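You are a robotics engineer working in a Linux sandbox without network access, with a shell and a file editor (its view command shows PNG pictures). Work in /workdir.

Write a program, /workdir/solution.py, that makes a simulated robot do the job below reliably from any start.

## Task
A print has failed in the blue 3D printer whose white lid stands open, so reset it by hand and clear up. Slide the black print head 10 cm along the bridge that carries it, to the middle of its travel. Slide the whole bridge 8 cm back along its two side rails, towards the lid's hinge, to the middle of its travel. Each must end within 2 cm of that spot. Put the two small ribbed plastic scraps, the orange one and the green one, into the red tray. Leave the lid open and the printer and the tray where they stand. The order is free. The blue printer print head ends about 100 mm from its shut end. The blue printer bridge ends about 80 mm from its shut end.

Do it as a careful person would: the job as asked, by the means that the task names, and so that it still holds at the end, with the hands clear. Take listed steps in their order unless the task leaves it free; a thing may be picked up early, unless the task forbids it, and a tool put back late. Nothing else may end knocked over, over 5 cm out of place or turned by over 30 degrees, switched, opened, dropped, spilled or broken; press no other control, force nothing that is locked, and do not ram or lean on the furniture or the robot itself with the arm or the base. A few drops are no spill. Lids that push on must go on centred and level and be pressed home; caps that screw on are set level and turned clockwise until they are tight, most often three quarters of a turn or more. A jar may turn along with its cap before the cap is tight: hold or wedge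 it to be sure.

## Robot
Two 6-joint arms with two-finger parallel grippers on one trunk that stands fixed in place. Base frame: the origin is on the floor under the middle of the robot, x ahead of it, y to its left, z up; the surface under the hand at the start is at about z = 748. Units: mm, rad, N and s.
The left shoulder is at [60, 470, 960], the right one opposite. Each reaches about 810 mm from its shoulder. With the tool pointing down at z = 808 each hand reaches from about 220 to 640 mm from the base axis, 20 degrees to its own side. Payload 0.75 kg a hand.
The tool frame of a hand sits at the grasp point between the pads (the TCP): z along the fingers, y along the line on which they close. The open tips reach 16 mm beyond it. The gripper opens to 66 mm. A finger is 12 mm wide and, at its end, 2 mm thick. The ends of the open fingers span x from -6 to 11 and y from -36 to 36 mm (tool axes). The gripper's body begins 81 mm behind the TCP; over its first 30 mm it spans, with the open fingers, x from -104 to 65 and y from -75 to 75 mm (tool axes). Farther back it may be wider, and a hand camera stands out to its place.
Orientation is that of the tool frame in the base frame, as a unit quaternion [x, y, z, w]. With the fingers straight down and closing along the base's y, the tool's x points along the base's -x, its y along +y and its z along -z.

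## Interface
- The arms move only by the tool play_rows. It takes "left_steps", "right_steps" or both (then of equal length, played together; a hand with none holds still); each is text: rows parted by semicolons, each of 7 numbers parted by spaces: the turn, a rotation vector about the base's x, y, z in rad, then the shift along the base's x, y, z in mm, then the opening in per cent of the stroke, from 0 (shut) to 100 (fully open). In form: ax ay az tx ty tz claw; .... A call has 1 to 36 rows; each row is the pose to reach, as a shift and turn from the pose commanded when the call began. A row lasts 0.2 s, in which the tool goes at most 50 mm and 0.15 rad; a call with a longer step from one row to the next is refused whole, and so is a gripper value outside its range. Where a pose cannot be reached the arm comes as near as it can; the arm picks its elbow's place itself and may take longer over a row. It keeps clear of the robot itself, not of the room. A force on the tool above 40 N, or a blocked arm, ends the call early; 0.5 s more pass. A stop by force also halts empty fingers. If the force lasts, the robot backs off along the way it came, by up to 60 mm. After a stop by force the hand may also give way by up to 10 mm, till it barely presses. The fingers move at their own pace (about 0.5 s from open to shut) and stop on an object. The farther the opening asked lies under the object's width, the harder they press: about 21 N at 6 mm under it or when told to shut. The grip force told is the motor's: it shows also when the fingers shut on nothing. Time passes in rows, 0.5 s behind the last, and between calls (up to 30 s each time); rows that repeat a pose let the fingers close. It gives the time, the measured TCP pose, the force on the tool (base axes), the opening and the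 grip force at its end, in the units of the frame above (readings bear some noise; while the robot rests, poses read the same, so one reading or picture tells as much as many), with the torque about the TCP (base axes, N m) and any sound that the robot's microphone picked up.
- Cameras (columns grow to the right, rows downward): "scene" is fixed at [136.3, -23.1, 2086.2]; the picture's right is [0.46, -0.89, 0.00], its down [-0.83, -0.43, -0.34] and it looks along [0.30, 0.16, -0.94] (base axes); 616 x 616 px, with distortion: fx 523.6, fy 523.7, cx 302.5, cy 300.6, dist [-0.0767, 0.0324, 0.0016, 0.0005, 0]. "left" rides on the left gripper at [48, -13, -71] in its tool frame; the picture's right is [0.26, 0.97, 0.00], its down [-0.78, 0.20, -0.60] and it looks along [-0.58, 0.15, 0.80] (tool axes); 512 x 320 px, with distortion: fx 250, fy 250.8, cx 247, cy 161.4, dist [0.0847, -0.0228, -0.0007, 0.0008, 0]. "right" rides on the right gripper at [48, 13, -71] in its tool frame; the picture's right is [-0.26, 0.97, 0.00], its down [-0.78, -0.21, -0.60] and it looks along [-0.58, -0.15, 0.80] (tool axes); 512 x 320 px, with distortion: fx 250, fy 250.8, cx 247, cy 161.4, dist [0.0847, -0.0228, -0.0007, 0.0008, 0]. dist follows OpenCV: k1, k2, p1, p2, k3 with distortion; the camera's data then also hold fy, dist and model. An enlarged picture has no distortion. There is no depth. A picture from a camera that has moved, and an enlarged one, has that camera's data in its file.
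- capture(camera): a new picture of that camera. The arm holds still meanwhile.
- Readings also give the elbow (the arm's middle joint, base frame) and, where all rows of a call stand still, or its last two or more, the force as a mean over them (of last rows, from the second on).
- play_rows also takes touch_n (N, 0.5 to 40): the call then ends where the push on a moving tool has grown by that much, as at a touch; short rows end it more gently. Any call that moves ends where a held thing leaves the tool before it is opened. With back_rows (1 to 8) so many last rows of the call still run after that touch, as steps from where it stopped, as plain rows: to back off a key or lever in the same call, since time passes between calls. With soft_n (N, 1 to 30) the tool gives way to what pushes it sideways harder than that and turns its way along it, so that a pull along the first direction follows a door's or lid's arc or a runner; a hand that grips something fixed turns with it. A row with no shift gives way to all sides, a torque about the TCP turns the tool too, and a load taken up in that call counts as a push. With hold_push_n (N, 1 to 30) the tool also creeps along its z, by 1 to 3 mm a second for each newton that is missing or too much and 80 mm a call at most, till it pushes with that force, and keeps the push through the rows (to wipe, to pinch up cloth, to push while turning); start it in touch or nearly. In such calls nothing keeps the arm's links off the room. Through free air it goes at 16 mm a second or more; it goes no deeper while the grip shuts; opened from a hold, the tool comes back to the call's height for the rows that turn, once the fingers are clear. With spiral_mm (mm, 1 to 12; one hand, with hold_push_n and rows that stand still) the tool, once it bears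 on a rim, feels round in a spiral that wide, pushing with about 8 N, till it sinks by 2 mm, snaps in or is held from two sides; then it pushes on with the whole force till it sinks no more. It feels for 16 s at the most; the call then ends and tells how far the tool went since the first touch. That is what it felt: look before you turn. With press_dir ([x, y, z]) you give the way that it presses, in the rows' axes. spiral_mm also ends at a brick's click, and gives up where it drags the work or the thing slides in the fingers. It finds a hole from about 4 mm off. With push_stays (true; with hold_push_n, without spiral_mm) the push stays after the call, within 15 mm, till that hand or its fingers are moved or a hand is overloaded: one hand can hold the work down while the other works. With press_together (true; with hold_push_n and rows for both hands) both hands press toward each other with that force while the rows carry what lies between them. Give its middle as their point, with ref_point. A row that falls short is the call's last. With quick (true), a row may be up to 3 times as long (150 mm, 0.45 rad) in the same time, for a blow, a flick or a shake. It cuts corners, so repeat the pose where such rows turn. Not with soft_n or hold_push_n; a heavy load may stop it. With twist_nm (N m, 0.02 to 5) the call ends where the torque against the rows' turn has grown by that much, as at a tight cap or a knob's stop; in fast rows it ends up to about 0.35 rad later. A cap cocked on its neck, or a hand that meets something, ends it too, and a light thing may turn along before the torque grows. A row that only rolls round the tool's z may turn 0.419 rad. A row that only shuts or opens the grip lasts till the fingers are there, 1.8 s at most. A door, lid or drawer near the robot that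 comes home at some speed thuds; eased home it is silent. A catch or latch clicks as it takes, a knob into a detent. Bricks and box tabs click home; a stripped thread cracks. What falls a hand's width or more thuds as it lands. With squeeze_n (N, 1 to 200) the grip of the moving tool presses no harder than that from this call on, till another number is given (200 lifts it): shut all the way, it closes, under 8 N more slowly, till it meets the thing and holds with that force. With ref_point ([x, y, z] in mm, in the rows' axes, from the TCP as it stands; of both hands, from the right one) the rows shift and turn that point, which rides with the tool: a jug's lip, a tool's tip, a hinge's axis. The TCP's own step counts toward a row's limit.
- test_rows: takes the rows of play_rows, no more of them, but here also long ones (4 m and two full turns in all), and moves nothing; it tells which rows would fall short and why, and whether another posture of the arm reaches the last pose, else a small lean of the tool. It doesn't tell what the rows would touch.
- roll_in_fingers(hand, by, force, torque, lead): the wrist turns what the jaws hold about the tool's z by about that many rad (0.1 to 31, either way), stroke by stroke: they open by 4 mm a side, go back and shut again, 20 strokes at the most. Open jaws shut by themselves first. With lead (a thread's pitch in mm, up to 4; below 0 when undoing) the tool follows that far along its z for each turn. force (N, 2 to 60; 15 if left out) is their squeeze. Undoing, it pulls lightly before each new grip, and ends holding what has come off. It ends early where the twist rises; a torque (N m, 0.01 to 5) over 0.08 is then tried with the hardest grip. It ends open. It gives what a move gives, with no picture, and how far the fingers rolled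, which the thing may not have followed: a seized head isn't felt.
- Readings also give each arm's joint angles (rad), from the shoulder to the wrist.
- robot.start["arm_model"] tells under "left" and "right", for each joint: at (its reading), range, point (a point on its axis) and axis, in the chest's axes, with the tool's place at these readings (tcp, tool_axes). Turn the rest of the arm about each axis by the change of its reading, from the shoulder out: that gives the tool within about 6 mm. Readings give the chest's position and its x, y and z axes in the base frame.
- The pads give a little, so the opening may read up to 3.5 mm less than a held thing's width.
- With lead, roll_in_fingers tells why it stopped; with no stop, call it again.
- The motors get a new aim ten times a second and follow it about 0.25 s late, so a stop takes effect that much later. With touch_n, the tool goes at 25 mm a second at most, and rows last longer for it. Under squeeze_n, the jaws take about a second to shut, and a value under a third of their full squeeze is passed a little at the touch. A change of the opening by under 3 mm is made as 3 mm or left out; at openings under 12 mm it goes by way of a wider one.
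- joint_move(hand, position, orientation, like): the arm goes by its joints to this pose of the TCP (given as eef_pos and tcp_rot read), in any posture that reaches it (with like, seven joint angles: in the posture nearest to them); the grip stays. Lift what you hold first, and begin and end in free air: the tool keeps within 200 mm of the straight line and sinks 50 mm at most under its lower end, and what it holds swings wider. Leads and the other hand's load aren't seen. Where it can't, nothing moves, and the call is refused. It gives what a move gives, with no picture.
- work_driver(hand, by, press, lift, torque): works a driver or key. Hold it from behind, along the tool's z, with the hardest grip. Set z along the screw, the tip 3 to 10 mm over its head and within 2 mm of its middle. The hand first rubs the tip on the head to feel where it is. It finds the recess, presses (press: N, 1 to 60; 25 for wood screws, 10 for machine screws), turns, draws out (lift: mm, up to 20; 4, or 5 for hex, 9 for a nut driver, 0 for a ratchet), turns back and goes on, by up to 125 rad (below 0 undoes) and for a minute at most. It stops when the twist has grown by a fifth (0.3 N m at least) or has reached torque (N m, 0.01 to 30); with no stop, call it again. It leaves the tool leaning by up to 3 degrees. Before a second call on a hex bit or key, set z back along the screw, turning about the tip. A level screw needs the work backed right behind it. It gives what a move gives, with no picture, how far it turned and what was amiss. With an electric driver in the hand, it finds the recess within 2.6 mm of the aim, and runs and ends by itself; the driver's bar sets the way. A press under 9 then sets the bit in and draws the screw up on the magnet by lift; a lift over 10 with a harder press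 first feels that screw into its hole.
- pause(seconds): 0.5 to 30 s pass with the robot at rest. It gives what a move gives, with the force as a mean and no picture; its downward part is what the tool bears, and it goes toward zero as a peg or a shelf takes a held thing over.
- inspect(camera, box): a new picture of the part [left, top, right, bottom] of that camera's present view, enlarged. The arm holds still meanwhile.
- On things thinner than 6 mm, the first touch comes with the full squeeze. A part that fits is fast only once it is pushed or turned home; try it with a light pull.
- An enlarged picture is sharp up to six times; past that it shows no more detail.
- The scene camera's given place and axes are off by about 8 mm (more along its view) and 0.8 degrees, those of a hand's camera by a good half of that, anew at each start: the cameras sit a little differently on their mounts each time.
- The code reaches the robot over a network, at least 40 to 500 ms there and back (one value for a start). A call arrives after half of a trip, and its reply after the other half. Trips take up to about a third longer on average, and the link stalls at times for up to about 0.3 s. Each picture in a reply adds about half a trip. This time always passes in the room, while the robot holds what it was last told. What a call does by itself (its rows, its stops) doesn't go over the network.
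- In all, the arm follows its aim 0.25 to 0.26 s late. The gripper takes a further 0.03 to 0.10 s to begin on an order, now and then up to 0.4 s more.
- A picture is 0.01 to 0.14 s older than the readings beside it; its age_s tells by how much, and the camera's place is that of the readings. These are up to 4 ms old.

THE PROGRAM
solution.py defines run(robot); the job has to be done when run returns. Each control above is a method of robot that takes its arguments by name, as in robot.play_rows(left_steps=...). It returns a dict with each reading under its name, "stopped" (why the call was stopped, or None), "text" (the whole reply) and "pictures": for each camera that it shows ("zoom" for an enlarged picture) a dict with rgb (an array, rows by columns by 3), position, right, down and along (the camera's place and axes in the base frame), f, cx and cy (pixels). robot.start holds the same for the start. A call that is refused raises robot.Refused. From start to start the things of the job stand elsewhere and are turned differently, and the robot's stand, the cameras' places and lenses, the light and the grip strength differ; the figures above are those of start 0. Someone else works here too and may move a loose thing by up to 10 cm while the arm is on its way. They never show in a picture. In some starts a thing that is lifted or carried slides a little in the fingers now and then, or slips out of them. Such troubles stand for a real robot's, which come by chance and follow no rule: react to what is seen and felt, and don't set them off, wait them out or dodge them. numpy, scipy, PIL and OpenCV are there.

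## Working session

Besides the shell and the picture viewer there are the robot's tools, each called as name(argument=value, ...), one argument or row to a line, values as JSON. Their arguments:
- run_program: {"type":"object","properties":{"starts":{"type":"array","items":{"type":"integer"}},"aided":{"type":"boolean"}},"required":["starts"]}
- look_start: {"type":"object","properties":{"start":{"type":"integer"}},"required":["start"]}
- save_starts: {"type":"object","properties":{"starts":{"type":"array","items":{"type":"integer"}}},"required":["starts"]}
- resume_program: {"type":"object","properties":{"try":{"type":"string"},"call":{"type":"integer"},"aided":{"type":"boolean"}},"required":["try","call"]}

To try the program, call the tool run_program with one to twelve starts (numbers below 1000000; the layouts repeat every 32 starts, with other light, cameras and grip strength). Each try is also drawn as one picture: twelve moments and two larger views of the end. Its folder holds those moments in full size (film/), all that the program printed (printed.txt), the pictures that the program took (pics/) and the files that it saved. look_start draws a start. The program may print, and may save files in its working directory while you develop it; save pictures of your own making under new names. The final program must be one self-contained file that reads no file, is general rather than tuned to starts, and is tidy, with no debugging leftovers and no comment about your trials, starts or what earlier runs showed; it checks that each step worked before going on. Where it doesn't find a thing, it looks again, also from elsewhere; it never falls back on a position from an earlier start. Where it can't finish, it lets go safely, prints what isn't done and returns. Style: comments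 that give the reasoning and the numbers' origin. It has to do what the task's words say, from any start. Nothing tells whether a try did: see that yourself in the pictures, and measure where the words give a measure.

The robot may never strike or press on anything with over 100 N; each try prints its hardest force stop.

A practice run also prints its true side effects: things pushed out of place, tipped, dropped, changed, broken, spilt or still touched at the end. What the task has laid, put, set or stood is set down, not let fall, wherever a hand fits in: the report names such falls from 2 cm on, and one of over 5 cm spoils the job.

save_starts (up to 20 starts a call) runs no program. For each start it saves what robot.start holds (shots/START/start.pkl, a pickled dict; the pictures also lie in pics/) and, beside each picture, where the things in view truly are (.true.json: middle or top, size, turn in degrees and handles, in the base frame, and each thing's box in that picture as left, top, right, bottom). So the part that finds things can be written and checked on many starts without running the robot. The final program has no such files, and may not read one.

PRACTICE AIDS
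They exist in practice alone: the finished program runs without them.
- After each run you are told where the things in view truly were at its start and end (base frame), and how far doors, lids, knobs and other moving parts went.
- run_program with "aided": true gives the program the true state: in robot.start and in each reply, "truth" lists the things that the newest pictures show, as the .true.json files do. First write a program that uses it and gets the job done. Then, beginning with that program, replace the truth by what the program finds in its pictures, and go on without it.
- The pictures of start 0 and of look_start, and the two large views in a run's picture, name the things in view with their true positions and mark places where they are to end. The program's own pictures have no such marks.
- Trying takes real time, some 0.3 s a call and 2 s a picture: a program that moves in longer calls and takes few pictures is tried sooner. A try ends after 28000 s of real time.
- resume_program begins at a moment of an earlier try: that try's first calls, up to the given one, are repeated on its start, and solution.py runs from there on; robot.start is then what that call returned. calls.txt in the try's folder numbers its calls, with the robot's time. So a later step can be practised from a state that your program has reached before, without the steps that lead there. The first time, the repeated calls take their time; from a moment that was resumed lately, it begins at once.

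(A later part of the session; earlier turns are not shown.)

```bash
cd /workdir && cat > show.sh <<'E'
#!/bin/bash
sed "s/  */ /g; s/('print head', //; s/('bridge', //; s/('lift frame', //; s/, ('print button', -0.0)//; s/\[ /[/g; s/\. /  /g; s/\.\]/]/g; s/  */ /g; s/(the readings.*//" /workdir/runs/$1/printed.txt | cut -c1-${2:-150}
E
chmod +x show.sh; ./show.sh 013_start10; grep -h touched runs/013*/printed.txt
```

```text
printer [541.4 159 747.8 -6.4]
 #1 l locate_pr to [280 249 1268] err [-0.7 -0.4 -0.6] way -+-++- lead [11 -4 2 -18 -8 -4] F [-6 10 -19] w 65.9 bend 0.68
 #2 pic0 left [0.0), 160.0), 0.4)]
printer [551.7 165.7 745.1 -6.7] cam [-2.1 -1.4 3 3.1 -1 -0.4] mount [0.1 2 -4.1]
 #3 l locate_pr to [389 235 1245] err [-1.4 -3.1 1.5] way ++--++ lead [18 -15 26 -25 -19 4] F [-14 11 -20] w 65.9 bend 0.30
 #4 pic1 left [0.0), 160.0), 0.4)]
printer [551.7 165.1 744.9 -6.7] cam [0.1 0.5 0.3 2.7 -0.5 -0.4] mount [0.1 2 -4.1]
 #6 l locate_pr to [371 325 1152] err [3.7 -2.8 -5.7] way +-+--+ lead [16 -30 16 -16 -16 15] F [11 -7 10] w 0.0 bend 1.18
 #7 l settle to [371 325 1134] err [-0.6 -0.9 -0.9] way --++-+ lead [10 -29 12 -11 -13 16] F [13 -5 10] w 0.0 bend 1.28
 #8 l lower to [371 325 1131] err [-0.8 -1.2 0.3] way --++-+ lead [10 -25 8 -7 -11 13] F [12 -6 9] w 0.0 bend 1.29
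 #9 l lower to [371 325 1128] err [0.1 0.2 -2.1] way ++++-- lead [14 -18 4 -14 -8 10] F [10 -4 8] w 0.0 bend 1.31
 #10 l lower to [371 325 1125] err [0.1 -0 -1.4] way +-+--+ lead [17 -20 7 -18 -12 17] F [11 -5 10] w 0.0 bend 1.31
 #11 l lower to [371 325 1122] err [-0.1 0.1 1.7] way +-+--+ lead [17 -24 11 -16 -8 15] F [11 -7 11] w 0.0 bend 1.32
 #12 l lower to [371 325 1119] err [-0.2 0.2 4.7] way +++--- lead [17 -3 14 -16 -7 8] F [7 -4 13] w 0.0 bend 1.33
printer touched [551.7 164.7 746.5 -6.6]
 #13 l settle to [371 325 1174] err [-2.4 1.8 -3.4] way ++-+++ lead [15 5 -10 -12 3 17] F [-11 4 -12] w 0.0 bend 1.14
gantry [56 0] spare 0.19
gantry [50 0] spare 0.17
gantry [30 0] spare 0.75
 #15 l slide to [514 255 1133] err [2.3 0.8 -2.8] way -+-+-- lead [7 -1 -6 -10 -15 6] F [-13 8 -7] w 65.9 bend 0.97
 #16 pic2 left [0.0), 160.0), 0.6)]
printer [551.1 162.3 746.4 -6.7] cam [0.8 3.4 5.4 3.7 -0.1 -3.6] mount [0.4 1.7 -5 ]
 #18 l settle to [525 248 1081] err [0 0.9 -1.1] way -+++-- lead [7 0 5 -13 -11 14] F [1 0 7] w 53.6 bend 1.12
 #19 pic3 left [0.0), 160.0), 0.6)]
width 30.3
 #21 l <lambda> to [522 213 1079] err [0.4 6.3 -0.5] way -+-++- lead [1 1 -10 -22 -5 13] F [-14 12 -6] w 30.3 bend 1.04
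 #22 l <lambda> to [521 207 1079] err [0.3 4 -0.7] way -+---- lead [4 1 -9 -23 -16 13] F [-17 12 -6] w 30.3 bend 1.02
 #23 pic4 left [0.0), 116.1), 0.9)]
moved [0.1 -38.8 -0.7]
 #25 l settle to [522 209 1128] err [-0.3 0.7 -2.4] way -+--++ lead [6 0 -13 -13 3 14] F [-16 12 -12] w 54.0 bend 0.81
 #27 pic5 left [0.0), 116.1), 0.9)]
printer [550.6 161.1 746.2 -6.7] cam [0.6 2.4 6.6 4.3 -0.9 -1.8] mount [-2 4.4 3.3]
gantry [52 0] spare 0.18
 #28 l slide to [656 200 1135] err [1 2.6 -2 ] way ++-+-+ lead [10 0 -13 -11 -13 14] F [-21 11 -9] w 65.9 bend 0.49
 #29 pic6 left [0.0), 116.1), 0.9)]
printer [550.4 160.6 746.1 -6.8] cam [0.1 1 3.3 4.6 -0.9 -0.2] mount [-2 4.4 3.3]
 #31 l settle to [675 196 1091] err [0.4 0.9 -2.4] way ++++-- lead [10 -2 0 -16 -14 14] F [3 -2 8] w 65.9 bend 0.55
 #32 pic7 left [0.0), 116.1), 0.9)]
width 42.2
 #34 l slide to [578 211 1086] err [8.1 7.1 -4.7] way ----++ lead [-5 -46 0 -28 8 7] F [22 -7 2] w 45.5 bend 0.52
 #35 l slide to [570 204 1086] err [2.7 7.7 -1.5] way ---++- lead [-6 -32 -10 -16 -6 5] F [-23 17 -20] w 45.5 bend 0.49
 #36 l slide to [576 203 1086] err [-1.4 -2.5 -1.4] way -+-+-- lead [7 -6 -9 -7 -20 2] F [-17 10 0] w 45.5 bend 0.45
 #37 l slide to [574 170 1086] err [-1.4 -2.8 -2.2] way -+-+-- lead [8 -10 -2 -8 -24 0] F [-25 17 -5] w 45.5 bend 0.41
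 #38 pic8 left [94.7), 75.1), 2.7)]
moved [-101.1 -44.2 -2.2]
 #40 l settle to [548 185 1135] err [2.1 -1 -5.7] way +---++ lead [10 -51 7 -16 -12 7] F [5 -2 -3] w 65.9 bend 0.39
head [33.9 8.6]
 #42 pic9 left [94.7), 76.5), 2.8)]
printer [550.4 159.6 746 -6.9] cam [-0.1 2.1 3.2 4.5 -1.4 2 ] mount [-2 4.4 3.3]
the left arm does not reach that far
 #43 l settle to [518 207 1180] err [0.3 0.3 3.8] way ---+++ lead [7 -47 10 -15 -7 9] F [12 -7 2] w 65.9 bend 0.38
 #44 l park to [108 347 1137] err [-2.8 3.2 8.5] way --+-+- lead [13 -9 12 -16 2 9] F [4 -5 6] w 65.9 bend 1.69
 #45 pic10 scene 
calls 45 pics 11 t 71.1 cpu 4
 
printer touched [551.7 164.7 746.5  -6.6]
printer touched [553.1 163.2 740.3  -4.3]
printer touched [542.7 163.7 746.4  -1.2]
printer touched [605.7 545.9 748.8   0.1]
```

```bash
cd /workdir && ls && cat build.sh && wc -l src/*.py && cat src/p1.py
```

```text
__pycache__
build.sh
dev
pics
runs
shots
show.sh
solution.py
src
start0
view
#!/bin/bash
cd /workdir
if [ "$1" = final ]; then cat src/p?.py | grep -v '#DEV$' > solution.py; else cat src/p?.py dev/wrap.py $1 > solution.py; fi
python -m py_compile solution.py && wc -l solution.py
  144 src/p1.py
  317 src/p2.py
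  275 src/p3.py
  352 src/p4.py
 1088 total
"""Reset the blue printer by hand and put the two scraps into the red tray.

The scene camera tells roughly where things stand. Its place and the arms' readings are both
off by more than a grip allows, so the hand's own camera guides each last approach and checks
each result. Arm paths are planned against a model of the printer, its lid and the tray.
Units are mm, rad and N.
"""
import copy
import itertools

import cv2
import numpy as np
from scipy.spatial.transform import Rotation

UP = np.array([0.0, 0.0, 1.0])


class Trouble(Exception):
    """A step cannot be done, or did not work."""


def turn(axis, angle):
    """Rotation matrix about base axis 0, 1 or 2; an array of angles gives a stack."""
    angle = np.asarray(angle, float)
    i, j = (axis + 1) % 3, (axis + 2) % 3
    matrix = np.zeros(angle.shape + (3, 3))
    matrix[..., axis, axis] = 1
    matrix[..., i, i] = matrix[..., j, j] = np.cos(angle)
    matrix[..., j, i], matrix[..., i, j] = np.sin(angle), -np.sin(angle)
    return matrix


def from_rotvec(vector):
    return Rotation.from_rotvec(vector).as_matrix()


def to_rotvec(matrix):
    return Rotation.from_matrix(matrix).as_rotvec()


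def length(vector):
    return np.linalg.norm(vector, axis=-1)


def grid(*values):
    """Every combination of the given values, one to a row."""
    return np.array(list(itertools.product(*values)), float)


def box_corners(low, high):
    return grid(*zip(low, high))


# ---------------------------------------------------------------------------------------------
# The things. Sizes were measured in enlarged pictures. The printer's frame lies on the table
# under its middle: x runs along the bridge away from the robot, y from the hinge to the door.

TABLE_Z = 748.0                     # given, to within about 1 cm


class Place:
    """Where an upright thing stands (x, y, z of its foot, and yaw), with the covariance."""

    def __init__(self, pose, spread=(30.0, 30.0, 7.0, 0.1)):
        self.pose = np.array(pose, float)
        self.covariance = np.diag(np.square(spread))

    @property
    def foot(self):
        return self.pose[:3]

    @property
    def yaw(self):
        return self.pose[3]

    @property
    def axes(self):
        return turn(2, self.yaw)

    def set_height(self, z):
        """Takes in a height felt to 1 mm, and what follows from it along the lines of sight."""
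        gain = self.covariance[2] / (self.covariance[2, 2] + 1.0)
        self.pose = self.pose + gain * (z - self.pose[2])
        self.covariance = self.covariance - np.outer(gain, self.covariance[2])

    def to_base(self, points):
        return np.asarray(points, float) @ self.axes.T + self.foot

    def to_local(self, points):
        return (np.asarray(points, float) - self.foot) @ self.axes


class Prism:
    """An upright box with rounded corners."""

    def __init__(self, size, radius, low, high):
        self.half, self.low, self.high = np.array(size) / 2, low, high
        angles = np.radians(np.add.outer([0, 90, 180, 270], [0, 30, 60, 90]))
        centres = np.array([[1, 1], [-1, 1], [-1, -1], [1, -1]]) * (self.half - radius)
        arcs = radius * np.stack([np.cos(angles), np.sin(angles)], -1)
        ring = (centres[:, None] + arcs).reshape(-1, 2)
        self.bottom, self.top = (np.c_[ring, np.full(len(ring), z)] for z in (low, high))
        self.corners = np.vstack([self.bottom, self.top])

    def outline(self, eye, spacing):
        """Points on the edges that bound the prism as seen from eye, and the edges' directions."""
        n = len(self.top)
        normals = np.cross(np.roll(self.top, -1, 0) - self.top, UP)
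        facing = np.sum(normals * (eye - self.top), 1) > 0
        edges = []
        for i in range(n):
            if facing[i] != (eye[2] > self.high):
                edges.append((self.top[i], self.top[(i + 1) % n]))
            if facing[i]:
                edges.append((self.bottom[i], self.bottom[(i + 1) % n]))
            if facing[i] != facing[i - 1]:
                edges.append((self.bottom[i], self.top[i]))
        return sample_edges(edges, spacing)


def sample_edges(edges, spacing):
    points, directions = [], []
    for start, end in np.asarray(edges, float):
        count = max(1, round(length(end - start) / spacing))
        points.extend(start + np.outer((np.arange(count) + 0.5) / count, end - start))
        directions.extend([(end - start) / length(end - start)] * count)
    return np.array(points), np.array(directions)


PRINTER = Prism((436.0, 316.0), 20.0, 66.0, 360.0)      # the blue housing over its white base
POST = np.array([-198.0, 138.0, 360.0])                 # the flat top of its nearest corner post
LID_HINGE = np.array([0.0, -162.0, 361.0])
LID_AXES = turn(0, np.radians(100))                     # it stands open by 100 degrees
LID_BOX = (-222.0, 0.0, 0.0), (222.0, 335.0, 42.0)      # from the hinge, in the lid's axes
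LID_CORNERS = box_corners(*LID_BOX) @ LID_AXES.T + LID_HINGE

HEAD_GOAL = np.array([35.0, 11.5])      # the head's middle with both slides at mid travel
HEAD_TRAVEL = np.array([100.0, 80.0])   # from there to the slides' ends, as the task says
HEAD_HALF, HEAD_TOP = 20.0, 348.0       # a square block, 12 mm under the rim
ROD_Z = 331.0                           # the two rods of the bridge

TRAY = Prism((179.0, 140.0), 20.0, 0.0, 40.0)
TRAY_FLOOR = 4.0                        # also the thickness of its walls
SCRAP_SIZE = np.array([32.0, 22.0, 15.0])   # varies by some percent
```

```bash
cd /workdir && cat src/p2.py
```

```text
# ---------------------------------------------------------------------------------------------
# Seeing

# One open finger in tool axes, y counted outwards from its pad: a wedge that widens backwards.
FINGER = np.array([[-2, 0.3, 17], [8.5, 0.3, 17], [12.7, 10.9, -5], [-13.6, 3.2, -18],
                   [30, 6, -52], [26, 30, -52], [-25, 6, -52], [-25, 28, -52]])
FULL_OPENING = 66.0


class View:
    """An undistorted picture, its camera, and how far that camera may be from its given pose."""

    def __init__(self, picture, pivot=None, shift=np.zeros(3)):
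        self.eye = np.array(picture["position"], float) + shift
        axes = np.column_stack([picture[name] for name in ("right", "down", "along")])
        self.axes = Rotation.from_matrix(axes).as_matrix()
        self.focal = np.array([picture["f"], picture.get("fy", picture["f"])], float)
        self.centre = np.array([picture["cx"], picture["cy"]], float)
        # Given errors: the scene camera's about itself, a hand's about its TCP (the pivot).
        self.pivot = self.eye if pivot is None else pivot
        self.spread = np.repeat([8.0, 0.011] if pivot is None else [5.0, 0.06], 3)
        rgb = np.asarray(picture["rgb"], np.float32)
        self.clear = np.ones(rgb.shape[:2], bool)       # pixels that show the room
        if picture.get("dist") is not None:
            lens = np.diag([*self.focal, 1.0])
            lens[:2, 2] = self.centre
            maps = cv2.initUndistortRectifyMap(lens, np.array(picture["dist"], float), None, lens,
                                               rgb.shape[1::-1], cv2.CV_32FC1)
            self.clear = cv2.remap(np.uint8(self.clear), *maps, cv2.INTER_NEAREST) > 0
            rgb = cv2.remap(rgb, *maps, cv2.INTER_LINEAR, borderMode=cv2.BORDER_REPLICATE)
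        self.rgb = cv2.GaussianBlur(rgb, (0, 0), 0.7)
        # Log ratios of the channels ignore brightness; the 8 calms the grain of dark pixels.
        logs = np.log(self.rgb + 8)
        self.redness, self.yellowness = logs[..., 0] - logs[..., 1], logs[..., 1] - logs[..., 2]
        # The housing's blue is over 2.7 times its red; tinted greys stay under 1.6 times.
        self.blue = (self.redness + self.yellowness < -0.6) & (self.yellowness < -0.15)

    def moved(self, change):
        """This view with the camera shifted by change[:3] and turned by change[3:]."""
        view, rotation = copy.copy(self), from_rotvec(change[3:])
        view.pivot = self.pivot + change[:3]
        view.eye = view.pivot + rotation @ (self.eye - self.pivot)
        view.axes, view.change = rotation @ self.axes, change
        return view

    def depth(self, points):
        return (points - self.eye) @ self.axes[:, 2]

    def project(self, points):
        """Pixels of points; those behind the camera land far outside the picture."""
        local = (points - self.eye) @ self.axes
        return self.centre + self.focal * local[..., :2] / np.maximum(local[..., 2:], 3.0)

    def on_level(self, pixels, z):
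        """Where the pixels' rays meet the level z; very far off if they never do."""
        flat = (np.asarray(pixels, float) - self.centre) / self.focal
        rays = flat @ self.axes[:, :2].T + self.axes[:, 2]
        return self.eye + rays * (z - self.eye[2]) / np.minimum(rays[..., 2:], -1e-3)

    def cover(self, points, grow=0):
        """Mask of the convex body with these corners, grown by some pixels."""
        depth = self.depth(points) - 10
        front, back = depth > 0, depth <= 0
        mask = np.zeros(self.clear.shape, np.uint8)
        if front.any():
            # Cut the body just before the lens, or corners behind it would project wrongly.
            share = (depth[front, None] / (depth[front, None] - depth[back]))[..., None]
            cuts = points[front, None] * (1 - share) + points[back] * share
            pixels = self.project(np.vstack([points[front], cuts.reshape(-1, 3)]))
            hull = cv2.convexHull(np.int32(np.round(pixels)))
            cv2.fillConvexPoly(mask, hull, 1)
            if grow:
                cv2.polylines(mask, [hull], True, 1, 2 * int(grow))
        return mask > 0


def lookup(image, pixels):
    """Interpolated values of an image at an array of pixels; 0 outside it."""
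    grid = np.float32(pixels).reshape(len(pixels), -1, 2)
    values = cv2.remap(np.float32(image), grid, None, cv2.INTER_LINEAR)
    return values.reshape(pixels.shape[:-1] + image.shape[2:])


def edge_normals(view, points, directions, inside):
    """Pixels of edge points, and unit normals in the picture that point away from inside."""
    pixels = view.project(points)
    normals = (view.project(points + directions) - pixels)[..., ::-1] * [1, -1]
    inwards = view.project(points + 0.01 * (inside - points)) - pixels
    normals *= -np.sign(np.sum(normals * inwards, -1, keepdims=True))
    return pixels, normals / (length(normals)[..., None] + 1e-9)


def find_edges(view, mask, seen, pixels, normals, reach):
    """Along each normal, where the mask ends for good. Gives offsets and which were found."""
    inner, outer = 3, 12
    steps = np.arange(-reach - inner, reach + outer + 1)
    lines = pixels[:, None] + steps[:, None] * normals[:, None]
    windows = [np.lib.stride_tricks.sliding_window_view(lookup(image, lines), inner + outer + 1, 1)
               for image in (mask & seen, seen)]
    outside = windows[0][..., inner + 1:]
    contrast = (windows[0][..., :inner].mean(-1)
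                - 0.5 * outside[..., :inner].mean(-1) - 0.5 * outside.mean(-1))
    contrast *= windows[1][..., :2 * inner + 1].min(-1) > 0.99
    offsets = np.arange(-reach, reach + 1)
    best = np.argmax(contrast - 0.15 * np.abs(offsets) / reach, 1)
    found = contrast[np.arange(len(best)), best] > 0.6
    # A mask's border depends on its threshold; halfway between the two colours does not.
    across = offsets[best, None] + np.arange(-inner, inner + 1)
    colours = lookup(view.rgb, pixels[:, None] + across[..., None] * normals[:, None])
    change = colours[:, :1] - colours[:, -1:]
    share = np.sum((colours - colours[:, -1:]) * change, -1) / (np.sum(change ** 2, -1) + 1e-6)
    return across[:, 0] - 0.5 + np.clip(share, 0, 1).sum(1), found


def fit_outline(view, prism, place, mask, seen):
    """Lays a prism's outline on the border of its mask, by moving both the thing and the camera,
    each as far as it is uncertain. Gives the better place and view, or None for a poor fit."""
    prior = np.zeros((10, 10))
    prior[:4, :4], prior[4:, 4:] = np.linalg.inv(place.covariance), np.diag(view.spread ** -2.0)
    middle = prism.corners.mean(0)
    distance = length(place.to_base(middle) - view.eye)
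    doubt = np.hypot(np.sqrt(place.covariance[0, 0]), view.spread[0]) / distance
    widest = int(np.clip(2.2 * view.focal[0] * np.hypot(doubt, view.spread[3]), 12, 60))
    change = np.zeros(10)

    def state(values):
        return Place(place.pose + values[:4]), view.moved(values[4:])

    for reach in (widest, widest // 2, widest // 4 + 2, 5, 4):
        at, camera = state(change)
        points, directions = prism.outline(at.to_local(camera.eye), 6 * distance / view.focal[0])
        if not len(points):
            return None
        pixels, normals = edge_normals(camera, at.to_base(points), directions @ at.axes.T,
                                       at.to_base(middle))
        ahead = camera.depth(at.to_base(points)) > 20
        offsets, found = find_edges(camera, mask, seen, pixels, normals, reach)
        found &= ahead
        if found.sum() < 12:
            return None
        expected = np.sum(ahead & (lookup(seen, pixels) > 0.99))
        targets = pixels + offsets[:, None] * normals

        def misses(values):
            at, camera = state(values)
            return np.sum((camera.project(at.to_base(points)) - targets) * normals, 1)[found]

        # Stray matches lose their weight step by step. Neighbouring points share their errors,
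        # so each counts as uncertain by 2 px.
        for scale in np.geomspace(reach / 2, 1.2, 6):
            miss = misses(change)
            slopes = np.column_stack([misses(change + d) - miss for d in 1e-4 * np.eye(10)]) / 1e-4
            weighted = slopes.T / (1 + (miss / scale) ** 2) / 2.0 ** 2
            information = weighted @ slopes + prior
            change = change - np.linalg.solve(information, weighted @ miss + prior @ change)
    agreeing = np.sum(np.abs(misses(change)) < 2.0)
    if agreeing < max(12, 0.4 * expected) or change @ prior @ change > 6.0 ** 2:
        return None
    at, camera = state(change)
    at.covariance = np.linalg.inv(information)[:4, :4]
    return at, camera


def best_cover(views, gains, prism, guesses):
    """The pose near one of the guesses at which the prism covers the most gain in the views."""
    def gain(pose):
        corners = Place(pose).to_base(prism.corners)
        return sum(image[view.cover(corners)].sum() for view, image in zip(views, gains))

    def climb(pose):
        best = gain(pose)
        for step in (24, 12, 6, 3):
            moves = np.diag([step, step, 0, step / length(prism.half)])[[0, 1, 3]]
            while True:
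                tries = np.vstack([pose + moves, pose - moves])
                scores = [gain(other) for other in tries]
                if max(scores) <= best:
                    break
                best, pose = max(scores), tries[np.argmax(scores)]
        return best, pose

    leaders = sorted(np.array(guesses, float), key=gain)[-4:]
    return max(map(climb, leaders), key=lambda result: result[0])[1]


def fit_printer(view, printer):
    seen = view.clear & ~view.cover(printer.to_base(LID_CORNERS))
    return fit_outline(view, PRINTER, printer, view.blue, seen)


def find_printer(scene, hand_views):
    """Searches the space before the robot for the outline that holds all the blue and little
    else. Dark things may stand in front of it, so they hardly count against it."""
    views = [scene, *hand_views]
    gains = [np.where(view.blue, 1.0, np.where(view.rgb.max(-1) > 60, -0.3, -0.03)) * view.clear
             * (1.0 if view is scene else 0.2) for view in views]      # the hands are much nearer
    guesses = itertools.product(range(400, 801, 80), range(-80, 801, 80), [TABLE_Z], [0.0])
    return Place(best_cover(views, gains, PRINTER, list(guesses)))


def table_colours(view, printer):
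    """Masks of the table behind the printer: where it can be seen, is red or orange, is green."""
    rows, columns = np.indices(view.clear.shape)
    spots = printer.to_local(view.on_level(np.stack([columns, rows], -1), printer.foot[2] + 15))
    seen = view.clear & (length(spots[..., :2] - [50, -450]) < 520)     # all that an arm reaches
    for corners in (PRINTER.corners * [1, 1, 1.2] - 72 * UP, LID_CORNERS):
        seen &= ~view.cover(printer.to_base(corners), 2)
    wood = seen & (spots[..., 0] > -220) & (view.redness > 0) & (view.redness < 0.55)
    # The tray and the orange scrap are redder than the wood by at least 0.45 and 0.35.
    wood_redness = np.median(view.redness[wood]) if wood.sum() > 200 else 0.3
    red = view.redness > max(wood_redness + 0.27, 0.42)
    green = (view.redness < -0.22) & (view.yellowness > 0.1)
    return seen, red & seen, green & seen


def blobs(mask):
    """The pixels (column, row) of each connected patch of a mask, the largest first."""
    count, labels, stats, _ = cv2.connectedComponentsWithStats(np.uint8(mask))
    areas = stats[:, cv2.CC_STAT_AREA]
    order = [i for i in np.argsort(-areas) if i and areas[i] >= 12][:12]
    return [np.argwhere(labels == i)[:, ::-1] for i in order]


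def find_tray(view, printer):
    """The tray's place and the view as corrected by it, or None."""
    seen, red, _ = table_colours(view, printer)
    for pixels in blobs(red)[:1]:
        middle = view.on_level(pixels.mean(0), printer.foot[2] + 20) - 20 * UP
        guesses = [[*(middle + [x, y, 0]), yaw] for x in (-40, 0, 40) for y in (-40, 0, 40)
                   for yaw in np.arange(0, np.pi, np.pi / 8)]
        tray = Place(best_cover([view], [2.0 * red - seen], TRAY, guesses), (20, 20, 4, 0.2))
        # A scrap would fill under a twentieth of the tray's outline.
        if len(pixels) > 0.12 * view.cover(tray.to_base(TRAY.corners)).sum():
            return fit_outline(view, TRAY, tray, red, seen)
    return None


class Scrap(Place):
    """A scrap as a box on one of its faces; size is along its own x and y, and upwards."""

    def __init__(self, pose, size, scale, misfit):
        super().__init__(pose)
        self.size, self.scale, self.misfit = size, scale, misfit


def fit_scrap(view, pixels, level):
    """The box on this level whose outline is most like the patch's, by width in 24 directions."""
    directions = turn(2, np.arange(24) * np.pi / 12)[:, :2, 0]
    extent = np.max(pixels @ directions.T, 0) + 0.5
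    fits = []
    # A scrap mostly lies on a broad face, so another one has to fit clearly better.
    for face, handicap in (([0, 1, 2], 1.0), ([0, 2, 1], 1.5), ([1, 2, 0], 2.0)):
        size = SCRAP_SIZE[face]
        middle = view.on_level(pixels.mean(0), level + size[2] / 2)
        for yaw in np.radians(np.arange(0, 180, 4)):
            corners = middle + box_corners(-size / 2, size / 2) @ turn(2, yaw).T
            model = np.max((view.project(corners) - view.project(middle)) @ directions.T, 0)
            terms = np.c_[directions, model]
            *pixel, scale = solution = np.linalg.lstsq(terms, extent, rcond=None)[0]
            misfit = handicap * np.std(terms @ solution - extent) / (scale * model.mean())
            foot = view.on_level(pixel, middle[2]) - size[2] / 2 * UP
            fits.append(Scrap([*foot, yaw], size, scale, misfit))
    return min(fits, key=lambda scrap: scrap.misfit + 0.05 * abs(np.log(scrap.scale)))


def in_tray(tray, point):
    return tray is not None and bool(np.all(np.abs(tray.to_local(point)[:2]) < TRAY.half))


def find_scrap(view, printer, tray, colour):
    """The scrap of this colour on the table or in the tray, or None."""
    _, red, green = table_colours(view, printer)
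    mask = green if colour == "green" else red
    if tray is not None and colour == "orange":
        tray_pixels = red & view.cover(tray.to_base(TRAY.corners))
        if tray_pixels.sum() > 300:
            # The scrap is yellower than the tray by 0.27 or more.
            mask = mask & (view.yellowness > np.percentile(view.yellowness[tray_pixels], 30) + 0.17)
    mask = cv2.morphologyEx(np.uint8(mask), cv2.MORPH_CLOSE, np.ones((3, 3)))   # joins the ribs
    mask = cv2.morphologyEx(mask, cv2.MORPH_OPEN, np.ones((3, 3)))
    scraps = []
    for pixels in blobs(mask):
        inside = in_tray(tray, view.on_level(pixels.mean(0), printer.foot[2] + 12))
        scrap = fit_scrap(view, pixels, printer.foot[2] + inside * TRAY_FLOOR)
        if 0.6 < scrap.scale < 1.4 and scrap.misfit < 0.12:
            scraps.append(scrap)
    return min(scraps, key=lambda scrap: 4 * scrap.misfit + abs(np.log(scrap.scale)), default=None)


def mount_error(pictures):
    """How far a hand's camera sits from its given place, in tool axes: the shift that lays the
    outline of the open fingertips on edges in all the pictures (view, TCP position, tool axes)."""
    points, directions = sample_edges(FINGER[[[0, 1], [1, 2], [0, 3]]], 2.0)

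    def contrast(shifts):
        total = 0
        for (view, position, axes), side in itertools.product(pictures, (-1, 1)):
            frame = (axes * [1, side, 1]).T
            tips = position + (points + [0, FULL_OPENING / 2, 0]) @ frame
            _, normals = edge_normals(view, tips, directions @ frame, tips.mean(0))
            pixels = view.project(tips - (shifts @ axes.T)[:, None])
            logs = np.log(view.rgb + 8)
            step = lookup(logs, pixels + 1.5 * normals) - lookup(logs, pixels - 1.5 * normals)
            # The fingers are black, so beside them at least one channel is brighter.
            total = total + np.tanh(step.max(-1)).mean(1) / (2 * len(pictures))
        return total - 0.0001 * length(shifts) ** 2

    # It is off by about 3 mm across its view and twice that along it.
    view, _, axes = pictures[0]
    best = np.zeros(3)
    for steps in (np.arange(-10, 10.1, 1.0), np.arange(-1.5, 1.6, 0.25)):
        grid = np.array(list(itertools.product(steps, steps, 2 * steps)))
        shifts = best + grid @ view.axes.T @ axes
        best = shifts[np.argmax(contrast(shifts))]
    return best
```

```bash
cd /workdir && cat src/p3.py
```

```text
# ---------------------------------------------------------------------------------------------
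# Moving

# Link lengths and the upper arm's kink, from the robot's arm model. The joint ranges are cut so
# that neither elbow nor wrist gets straight, and the arm does not fold onto itself.
UPPER_ARM, FOREARM, HAND, KINK = 305.9, 300.0, 199.7, 0.1956
JOINT_LOW = np.array([-2.2, -1.1, KINK + 0.34, -2.9, 0.2, -2.9])
JOINT_HIGH = np.array([2.2, 1.2, 2.65, 2.9, 2.17, 2.9])
FOLDED = np.array([-0.7, 1.9, 0.0, 1.94])       # joints 2 to 5 with the hand drawn in

# The arm as balls. Finger and hand: x, y, z in tool axes and radius. Forearm: share and radius.
FINGER_BALLS = np.array([[3, 1, 12, 5], [2, 4, 0, 8], [2, 8, -17, 14],
                         [-10, 15, -45, 17], [14, 15, -45, 17]], float)
HAND_BALLS = np.array([[0, y, -87, 23] for y in (-58, -30, 0, 30, 58)]
                      + [[52, 14, -80, 15], [-65, 0, -115, 30], [-95, 0, -115, 30]]
                      + [[0, 0, -120, 35], [0, 0, -160, 35], [0, 0, -200, 40]], float)
FOREARM_BALLS = np.array([[0, 52], [0.2, 30], [0.35, 26], [0.5, 26], [0.7, 45], [0.85, 35]])


def tool_axes(heading, tilt, lean=0.0, roll=0.0):
    """Fingers down, tilted towards the heading, leant to its side, rolled about themselves."""
    return turn(2, heading) @ turn(0, lean) @ turn(1, np.pi - np.asarray(tilt)) @ turn(2, roll)


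class Room:
    """Boxes to keep clear of, each with the berth that it should be given."""

    def __init__(self):
        self.boxes, self.berths = [], []

    def add(self, low, high, berth, origin=np.zeros(3), axes=np.eye(3)):
        low, high = np.array(low, float), np.array(high, float)
        self.boxes.append((origin + axes @ (low + high) / 2, axes, (high - low) / 2))
        self.berths.append(berth)

    def freedom(self, centres, radii):
        """How far each set of balls is from each box, in berths; negative where they meet."""
        gaps = []
        for middle, axes, half in self.boxes:
            beyond = np.abs((centres - middle) @ axes) - half
            gap = length(np.maximum(beyond, 0)) + np.minimum(beyond.max(-1), 0) - radii
            gaps.append(gap.min(-1))
        return np.stack(gaps, -1) / self.berths


def crowding(freedom):
    return np.sum(np.maximum(0, 1 - freedom) ** 3, -1)


class ArmModel:
    """Kinematics and shape of one arm. Postures are six joint angles; the methods take stacks."""

    def __init__(self, hand):
        self.hand, self.side = hand, 1.0 if hand == "left" else -1.0
        self.shoulder = np.array([60.0, 470.0 * self.side, 960.0])

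    def heading(self, points):
        offsets = points - self.shoulder
        return np.arctan2(offsets[..., 1], offsets[..., 0])

    def forward(self, posture):
        """Elbow, wrist, TCP and tool axes."""
        q = np.moveaxis(posture, -1, 0)
        elbow = self.shoulder + UPPER_ARM * (turn(2, q[0]) @ turn(1, q[1] + KINK))[..., 2]
        forearm = turn(2, q[0]) @ turn(1, q[1] + q[2])
        wrist = elbow + FOREARM * forearm[..., 2]
        axes = forearm @ turn(2, q[3]) @ turn(1, q[4]) @ turn(2, q[5])
        return elbow, wrist, wrist + HAND * axes[..., 2], axes

    def inverse(self, position, axes):
        """The elbow-up posture for a pose, and its least angle to spare in any joint's range."""
        wrist = position - HAND * axes[..., 2] - self.shoulder
        cosine = (length(wrist) ** 2 - UPPER_ARM ** 2 - FOREARM ** 2) / (2 * UPPER_ARM * FOREARM)
        bend = np.arccos(np.clip(cosine, -1, 1))
        swing = np.arctan2(wrist[..., 1], wrist[..., 0])
        slope = (np.arctan2(length(wrist[..., :2]), wrist[..., 2])
                 - np.arctan2(FOREARM * np.sin(bend), UPPER_ARM + FOREARM * np.cos(bend)))
        rest = turn(1, -slope - bend) @ turn(2, -swing) @ axes
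        posture = np.stack([swing, slope - KINK, bend + KINK,
                            np.arctan2(rest[..., 1, 2], rest[..., 0, 2]),
                            np.arccos(np.clip(rest[..., 2, 2], -1, 1)),
                            np.arctan2(rest[..., 2, 1], -rest[..., 2, 0])], -1)
        return posture, np.minimum(posture - JOINT_LOW, JOINT_HIGH - posture).min(-1)

    def balls(self, posture, opening):
        elbow, wrist, position, axes = self.forward(posture)
        finger = FINGER_BALLS + [0, opening / 2, 0, 0]
        hand = np.vstack([finger, finger * [1, -1, 1, 1], HAND_BALLS * [1, -self.side, 1, 1]])
        centres = [position[..., None, :] + hand[:, :3] @ np.swapaxes(axes, -1, -2),
                   elbow[..., None, :] + FOREARM_BALLS[:, :1] * (wrist - elbow)[..., None, :]]
        return np.concatenate(centres, -2), np.r_[hand[:, 3], FOREARM_BALLS[:, 1]]

    def strain(self, room, positions, axes, opening):
        """A cost for each pose: 0 at ease, near 1 at the end of a joint's range or of the room,
        infinite beyond."""
        postures, spare = self.inverse(positions, axes)
        costs = np.where(spare > 0, np.maximum(0, 1 - spare / 0.3) ** 2, np.inf)
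        freedom = room.freedom(*self.balls(postures[spare > 0], opening))
        costs[spare > 0] += np.where(freedom.min(-1) > 0, 2 * crowding(freedom), np.inf)
        return costs

    def straight(self, start, position, axes):
        """Postures along the straight way to a pose, or None if the joints cannot follow it."""
        _, _, here, here_axes = self.forward(start)
        shares = np.linspace(0, 1, 300)[:, None]
        postures, spare = self.inverse(
            here + shares * (position - here),
            from_rotvec(shares * to_rotvec(axes @ here_axes.T)) @ here_axes)
        smooth = np.abs(np.diff(postures, axis=0)).max() < 0.05
        return postures if smooth and spare.min() > min(spare[0], 0) - 0.08 else None

    def plan(self, room, start, position, axes, opening):
        """Postures along a short way to a pose that keeps its distance. Where the straight way
        does not, three postures in between are improved by random trials."""
        def string(corners, count):
            shares = np.linspace(0, 4, 4 * count + 1)
            return np.maximum(0, 1 - np.abs(shares[:, None] - np.arange(5))) @ corners

        def cost(corners):
            postures = string(corners, 10)
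            centres, radii = self.balls(postures, opening)
            steps = (length(np.diff(centres, axis=-3)).mean(-1)
                     + 50 * length(np.diff(postures, axis=-2)))
            crowded = crowding(room.freedom(centres, radii))
            return np.sum(steps * (1 + 15 * (crowded[..., 1:] + crowded[..., :-1])), -1)

        def keeps_off(postures, berths):
            """A way may come as near to a thing as its own ends must."""
            freedom = room.freedom(*self.balls(postures, opening))
            return np.all(freedom > np.minimum(berths, freedom[[0, -1]].min(0) - 0.1))

        goal, spare = self.inverse(position, axes)
        if spare < -0.08:
            raise Trouble(f"the {self.hand} arm does not reach that far")
        postures = self.straight(start, position, axes)
        if postures is not None and keeps_off(postures, 0.7):
            return postures
        random = np.random.default_rng(0)
        direct = np.linspace(start, goal, 5)
        folded = direct[[0, 0, 2, 4, 4]]
        folded[1:4, 1:5] = FOLDED
        for boldness in (0.3, 0.6, 1.0):
            ways = []
            for corners in (direct, folded):
                for spread in np.geomspace(boldness, 0.03, 20):
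                    tries = np.repeat(corners[None], 24, 0)
                    nudges = random.normal(0, spread, (23, 3, 6)) * (random.random((23, 3, 6)) < 0.4)
                    tries[1:, 1:4] = np.clip(tries[1:, 1:4] + nudges, JOINT_LOW, JOINT_HIGH)
                    corners = tries[np.argmin(cost(tries))]
                if keeps_off(string(corners, 60), 0.25):
                    ways.append(corners)
            if ways:
                return string(min(ways, key=cost), 150)
        raise Trouble(f"the {self.hand} arm has no free way")


class Arm(ArmModel):
    """Drives one arm. Each joint trails its command by an angle that depends on the way it last
    turned. These lags are learnt from the readings and added to the commands."""

    def __init__(self, robot, hand):
        super().__init__(hand)
        self.robot = robot
        self.read(robot.start)
        self.aim, self.claw = self.posture, 100.0
        self.lags = np.zeros((2, 6))            # turning backwards, turning forwards
        self.mount, self.finger_pictures = np.zeros(3), []

    def read(self, reply):
        # The third of the seven readings is always 0, and the left arm mirrors the right.
        angles = np.delete(reply[f"{self.hand}_joint angles"], 2)
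        self.posture = angles * [-self.side, 1, 1, -self.side, 1, -self.side]
        self.position = np.array(reply[f"{self.hand}_eef_pos"])
        self.axes = Rotation.from_quat(reply[f"{self.hand}_tcp_rot"]).as_matrix()
        self.width = reply[f"{self.hand}_grip_width"]

    def play(self, aims, **options):
        """Sends postures as rows, so few to a call that it turns by less than half a turn."""
        for part in np.array_split(aims, np.ceil(len(aims) / 22)):
            _, _, positions, axes = self.forward(np.vstack([self.aim, part]))
            rows = np.c_[to_rotvec(axes[1:] @ axes[0].T), positions[1:] - positions[0],
                         np.full(len(part), self.claw)]
            steps = "; ".join(" ".join(f"{value:.4f}" for value in row) for row in rows)
            reply = self.robot.play_rows(**{f"{self.hand}_steps": steps}, **options)
            self.read(reply)
            if reply["stopped"]:
                self.aim = self.posture         # a stop makes the measured pose the commanded one
                raise Trouble(reply["stopped"])
            self.aim = part[-1]

    def follow(self, postures, pace, free=True):
        """Goes along closely spaced postures at pace mm a row. Only free moves tell the lags."""
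        joints, lead = np.arange(6), self.aim - postures[0]
        aims = [self.aim]
        for posture, change in zip(postures[1:], np.diff(postures, axis=0)):
            way = np.intp(change > 0)
            lead = lead + np.clip(self.lags[way, joints] - lead, -4 * abs(change), 4 * abs(change))
            aims.append(posture + lead)
        _, _, positions, axes = self.forward(np.array(aims))
        turns = length(to_rotvec(axes[1:] @ np.swapaxes(axes[:-1], 1, 2)))
        rows = np.cumsum(np.r_[0, np.maximum(length(np.diff(positions, axis=0)) / pace,
                                             turns / 0.13)])
        marks = np.linspace(0, rows[-1], int(rows[-1]) + 2)[1:]
        self.play(np.column_stack([np.interp(marks, rows, joint) for joint in np.transpose(aims)]))
        if free:
            self.lags[way, joints] += np.clip(postures[-1] - self.posture, -0.04, 0.04)

    def move(self, position, axes, pace=12.0, free=True):
        postures = self.straight(self.posture, position, axes)
        if postures is None:
            raise Trouble(f"the {self.hand} arm cannot go straight there")
        self.follow(postures, pace, free)

    def settle(self, position, axes, tolerance):
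        """Moves straight to a pose in free air, again while the reading falls short of it."""
        for _ in range(3):
            if length(position - self.position) > tolerance:
                self.move(position, axes)

    def travel(self, room, position, axes, tolerance=15.0, pace=30.0):
        self.follow(self.plan(room, self.posture, position, axes, self.width), pace)
        self.settle(position, axes, tolerance)

    def drag(self, position):
        """Moves the TCP straight by tilting the hand about its closing line, while the elbow
        all but stands. Folding a stretched arm instead would add the friction of shoulder and
        elbow to a reading of some 30 N, and any load would then trip the force stop."""
        _, wrist, here, axes = self.forward(self.posture)
        tilts = np.linspace(-0.4, 0.8, 25)
        postures = []
        for share in np.linspace(0, 1, 200):
            point = here + share * (position - here)
            spans = length(point - HAND * (axes @ turn(1, tilts))[..., 2] - self.shoulder)
            tilt = np.interp(length(wrist - self.shoulder) + 2 * share ** 0.3, spans, tilts)
            postures.append(self.inverse(point, axes @ turn(1, tilt))[0])
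        self.follow(np.array(postures), pace=8, free=False)

    def lower(self, position, axes, doubt):
        """Goes down in small steps until the hand stands on something, which it should do
        within doubt of this pose. Gives the height of the TCP there."""
        self.settle(position + doubt * UP, axes, 3)
        for depth in np.arange(3 - doubt, doubt + 9, 3):
            height = self.position[2]
            self.move(position - depth * UP, axes, pace=4, free=False)
            if height - self.position[2] < 1 and self.position[2] > position[2] - depth + 4:
                return self.position[2]
        raise Trouble("the hand meets nothing under it")

    def withdraw(self, height=50.0):
        """Lifts the hand without stretching the arm any farther."""
        wrist = self.forward(self.posture)[1] - self.shoulder
        shrink = np.sqrt(length(wrist) ** 2 - (wrist[2] + height) ** 2) / length(wrist[:2])
        inwards = wrist * [1, 1, 0] * min(0.0, shrink - 1) if length(wrist) > 550 else 0.0
        self.settle(self.position + height * UP + inwards, self.axes, 8)

    def grip(self, opening, squeeze=200):
        """Moves the fingers; a squeeze of 200 means no limit, and a lighter one takes longer."""
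        self.claw = float(np.clip(100 * opening / FULL_OPENING, 0, 100))
        self.play(np.array([self.aim] * (2 if squeeze == 200 else 6)), squeeze_n=squeeze)

    def view(self, picture):
        """The hand's picture with its camera's true place, and the fingers masked out."""
        if self.width > FULL_OPENING - 1:
            self.finger_pictures.append((View(picture, self.position), self.position, self.axes))
            self.mount = mount_error(self.finger_pictures[-6:])
        view = View(picture, self.position, self.axes @ self.mount)
        for side in (-1, 1):
            finger = (FINGER + [0, self.width / 2, 0]) * [1, side, 1]
            view.clear &= ~view.cover(self.position + finger @ self.axes.T, 6)
        return view

    def look(self):
        return self.view(self.robot.capture(camera=self.hand)["pictures"][self.hand])
```

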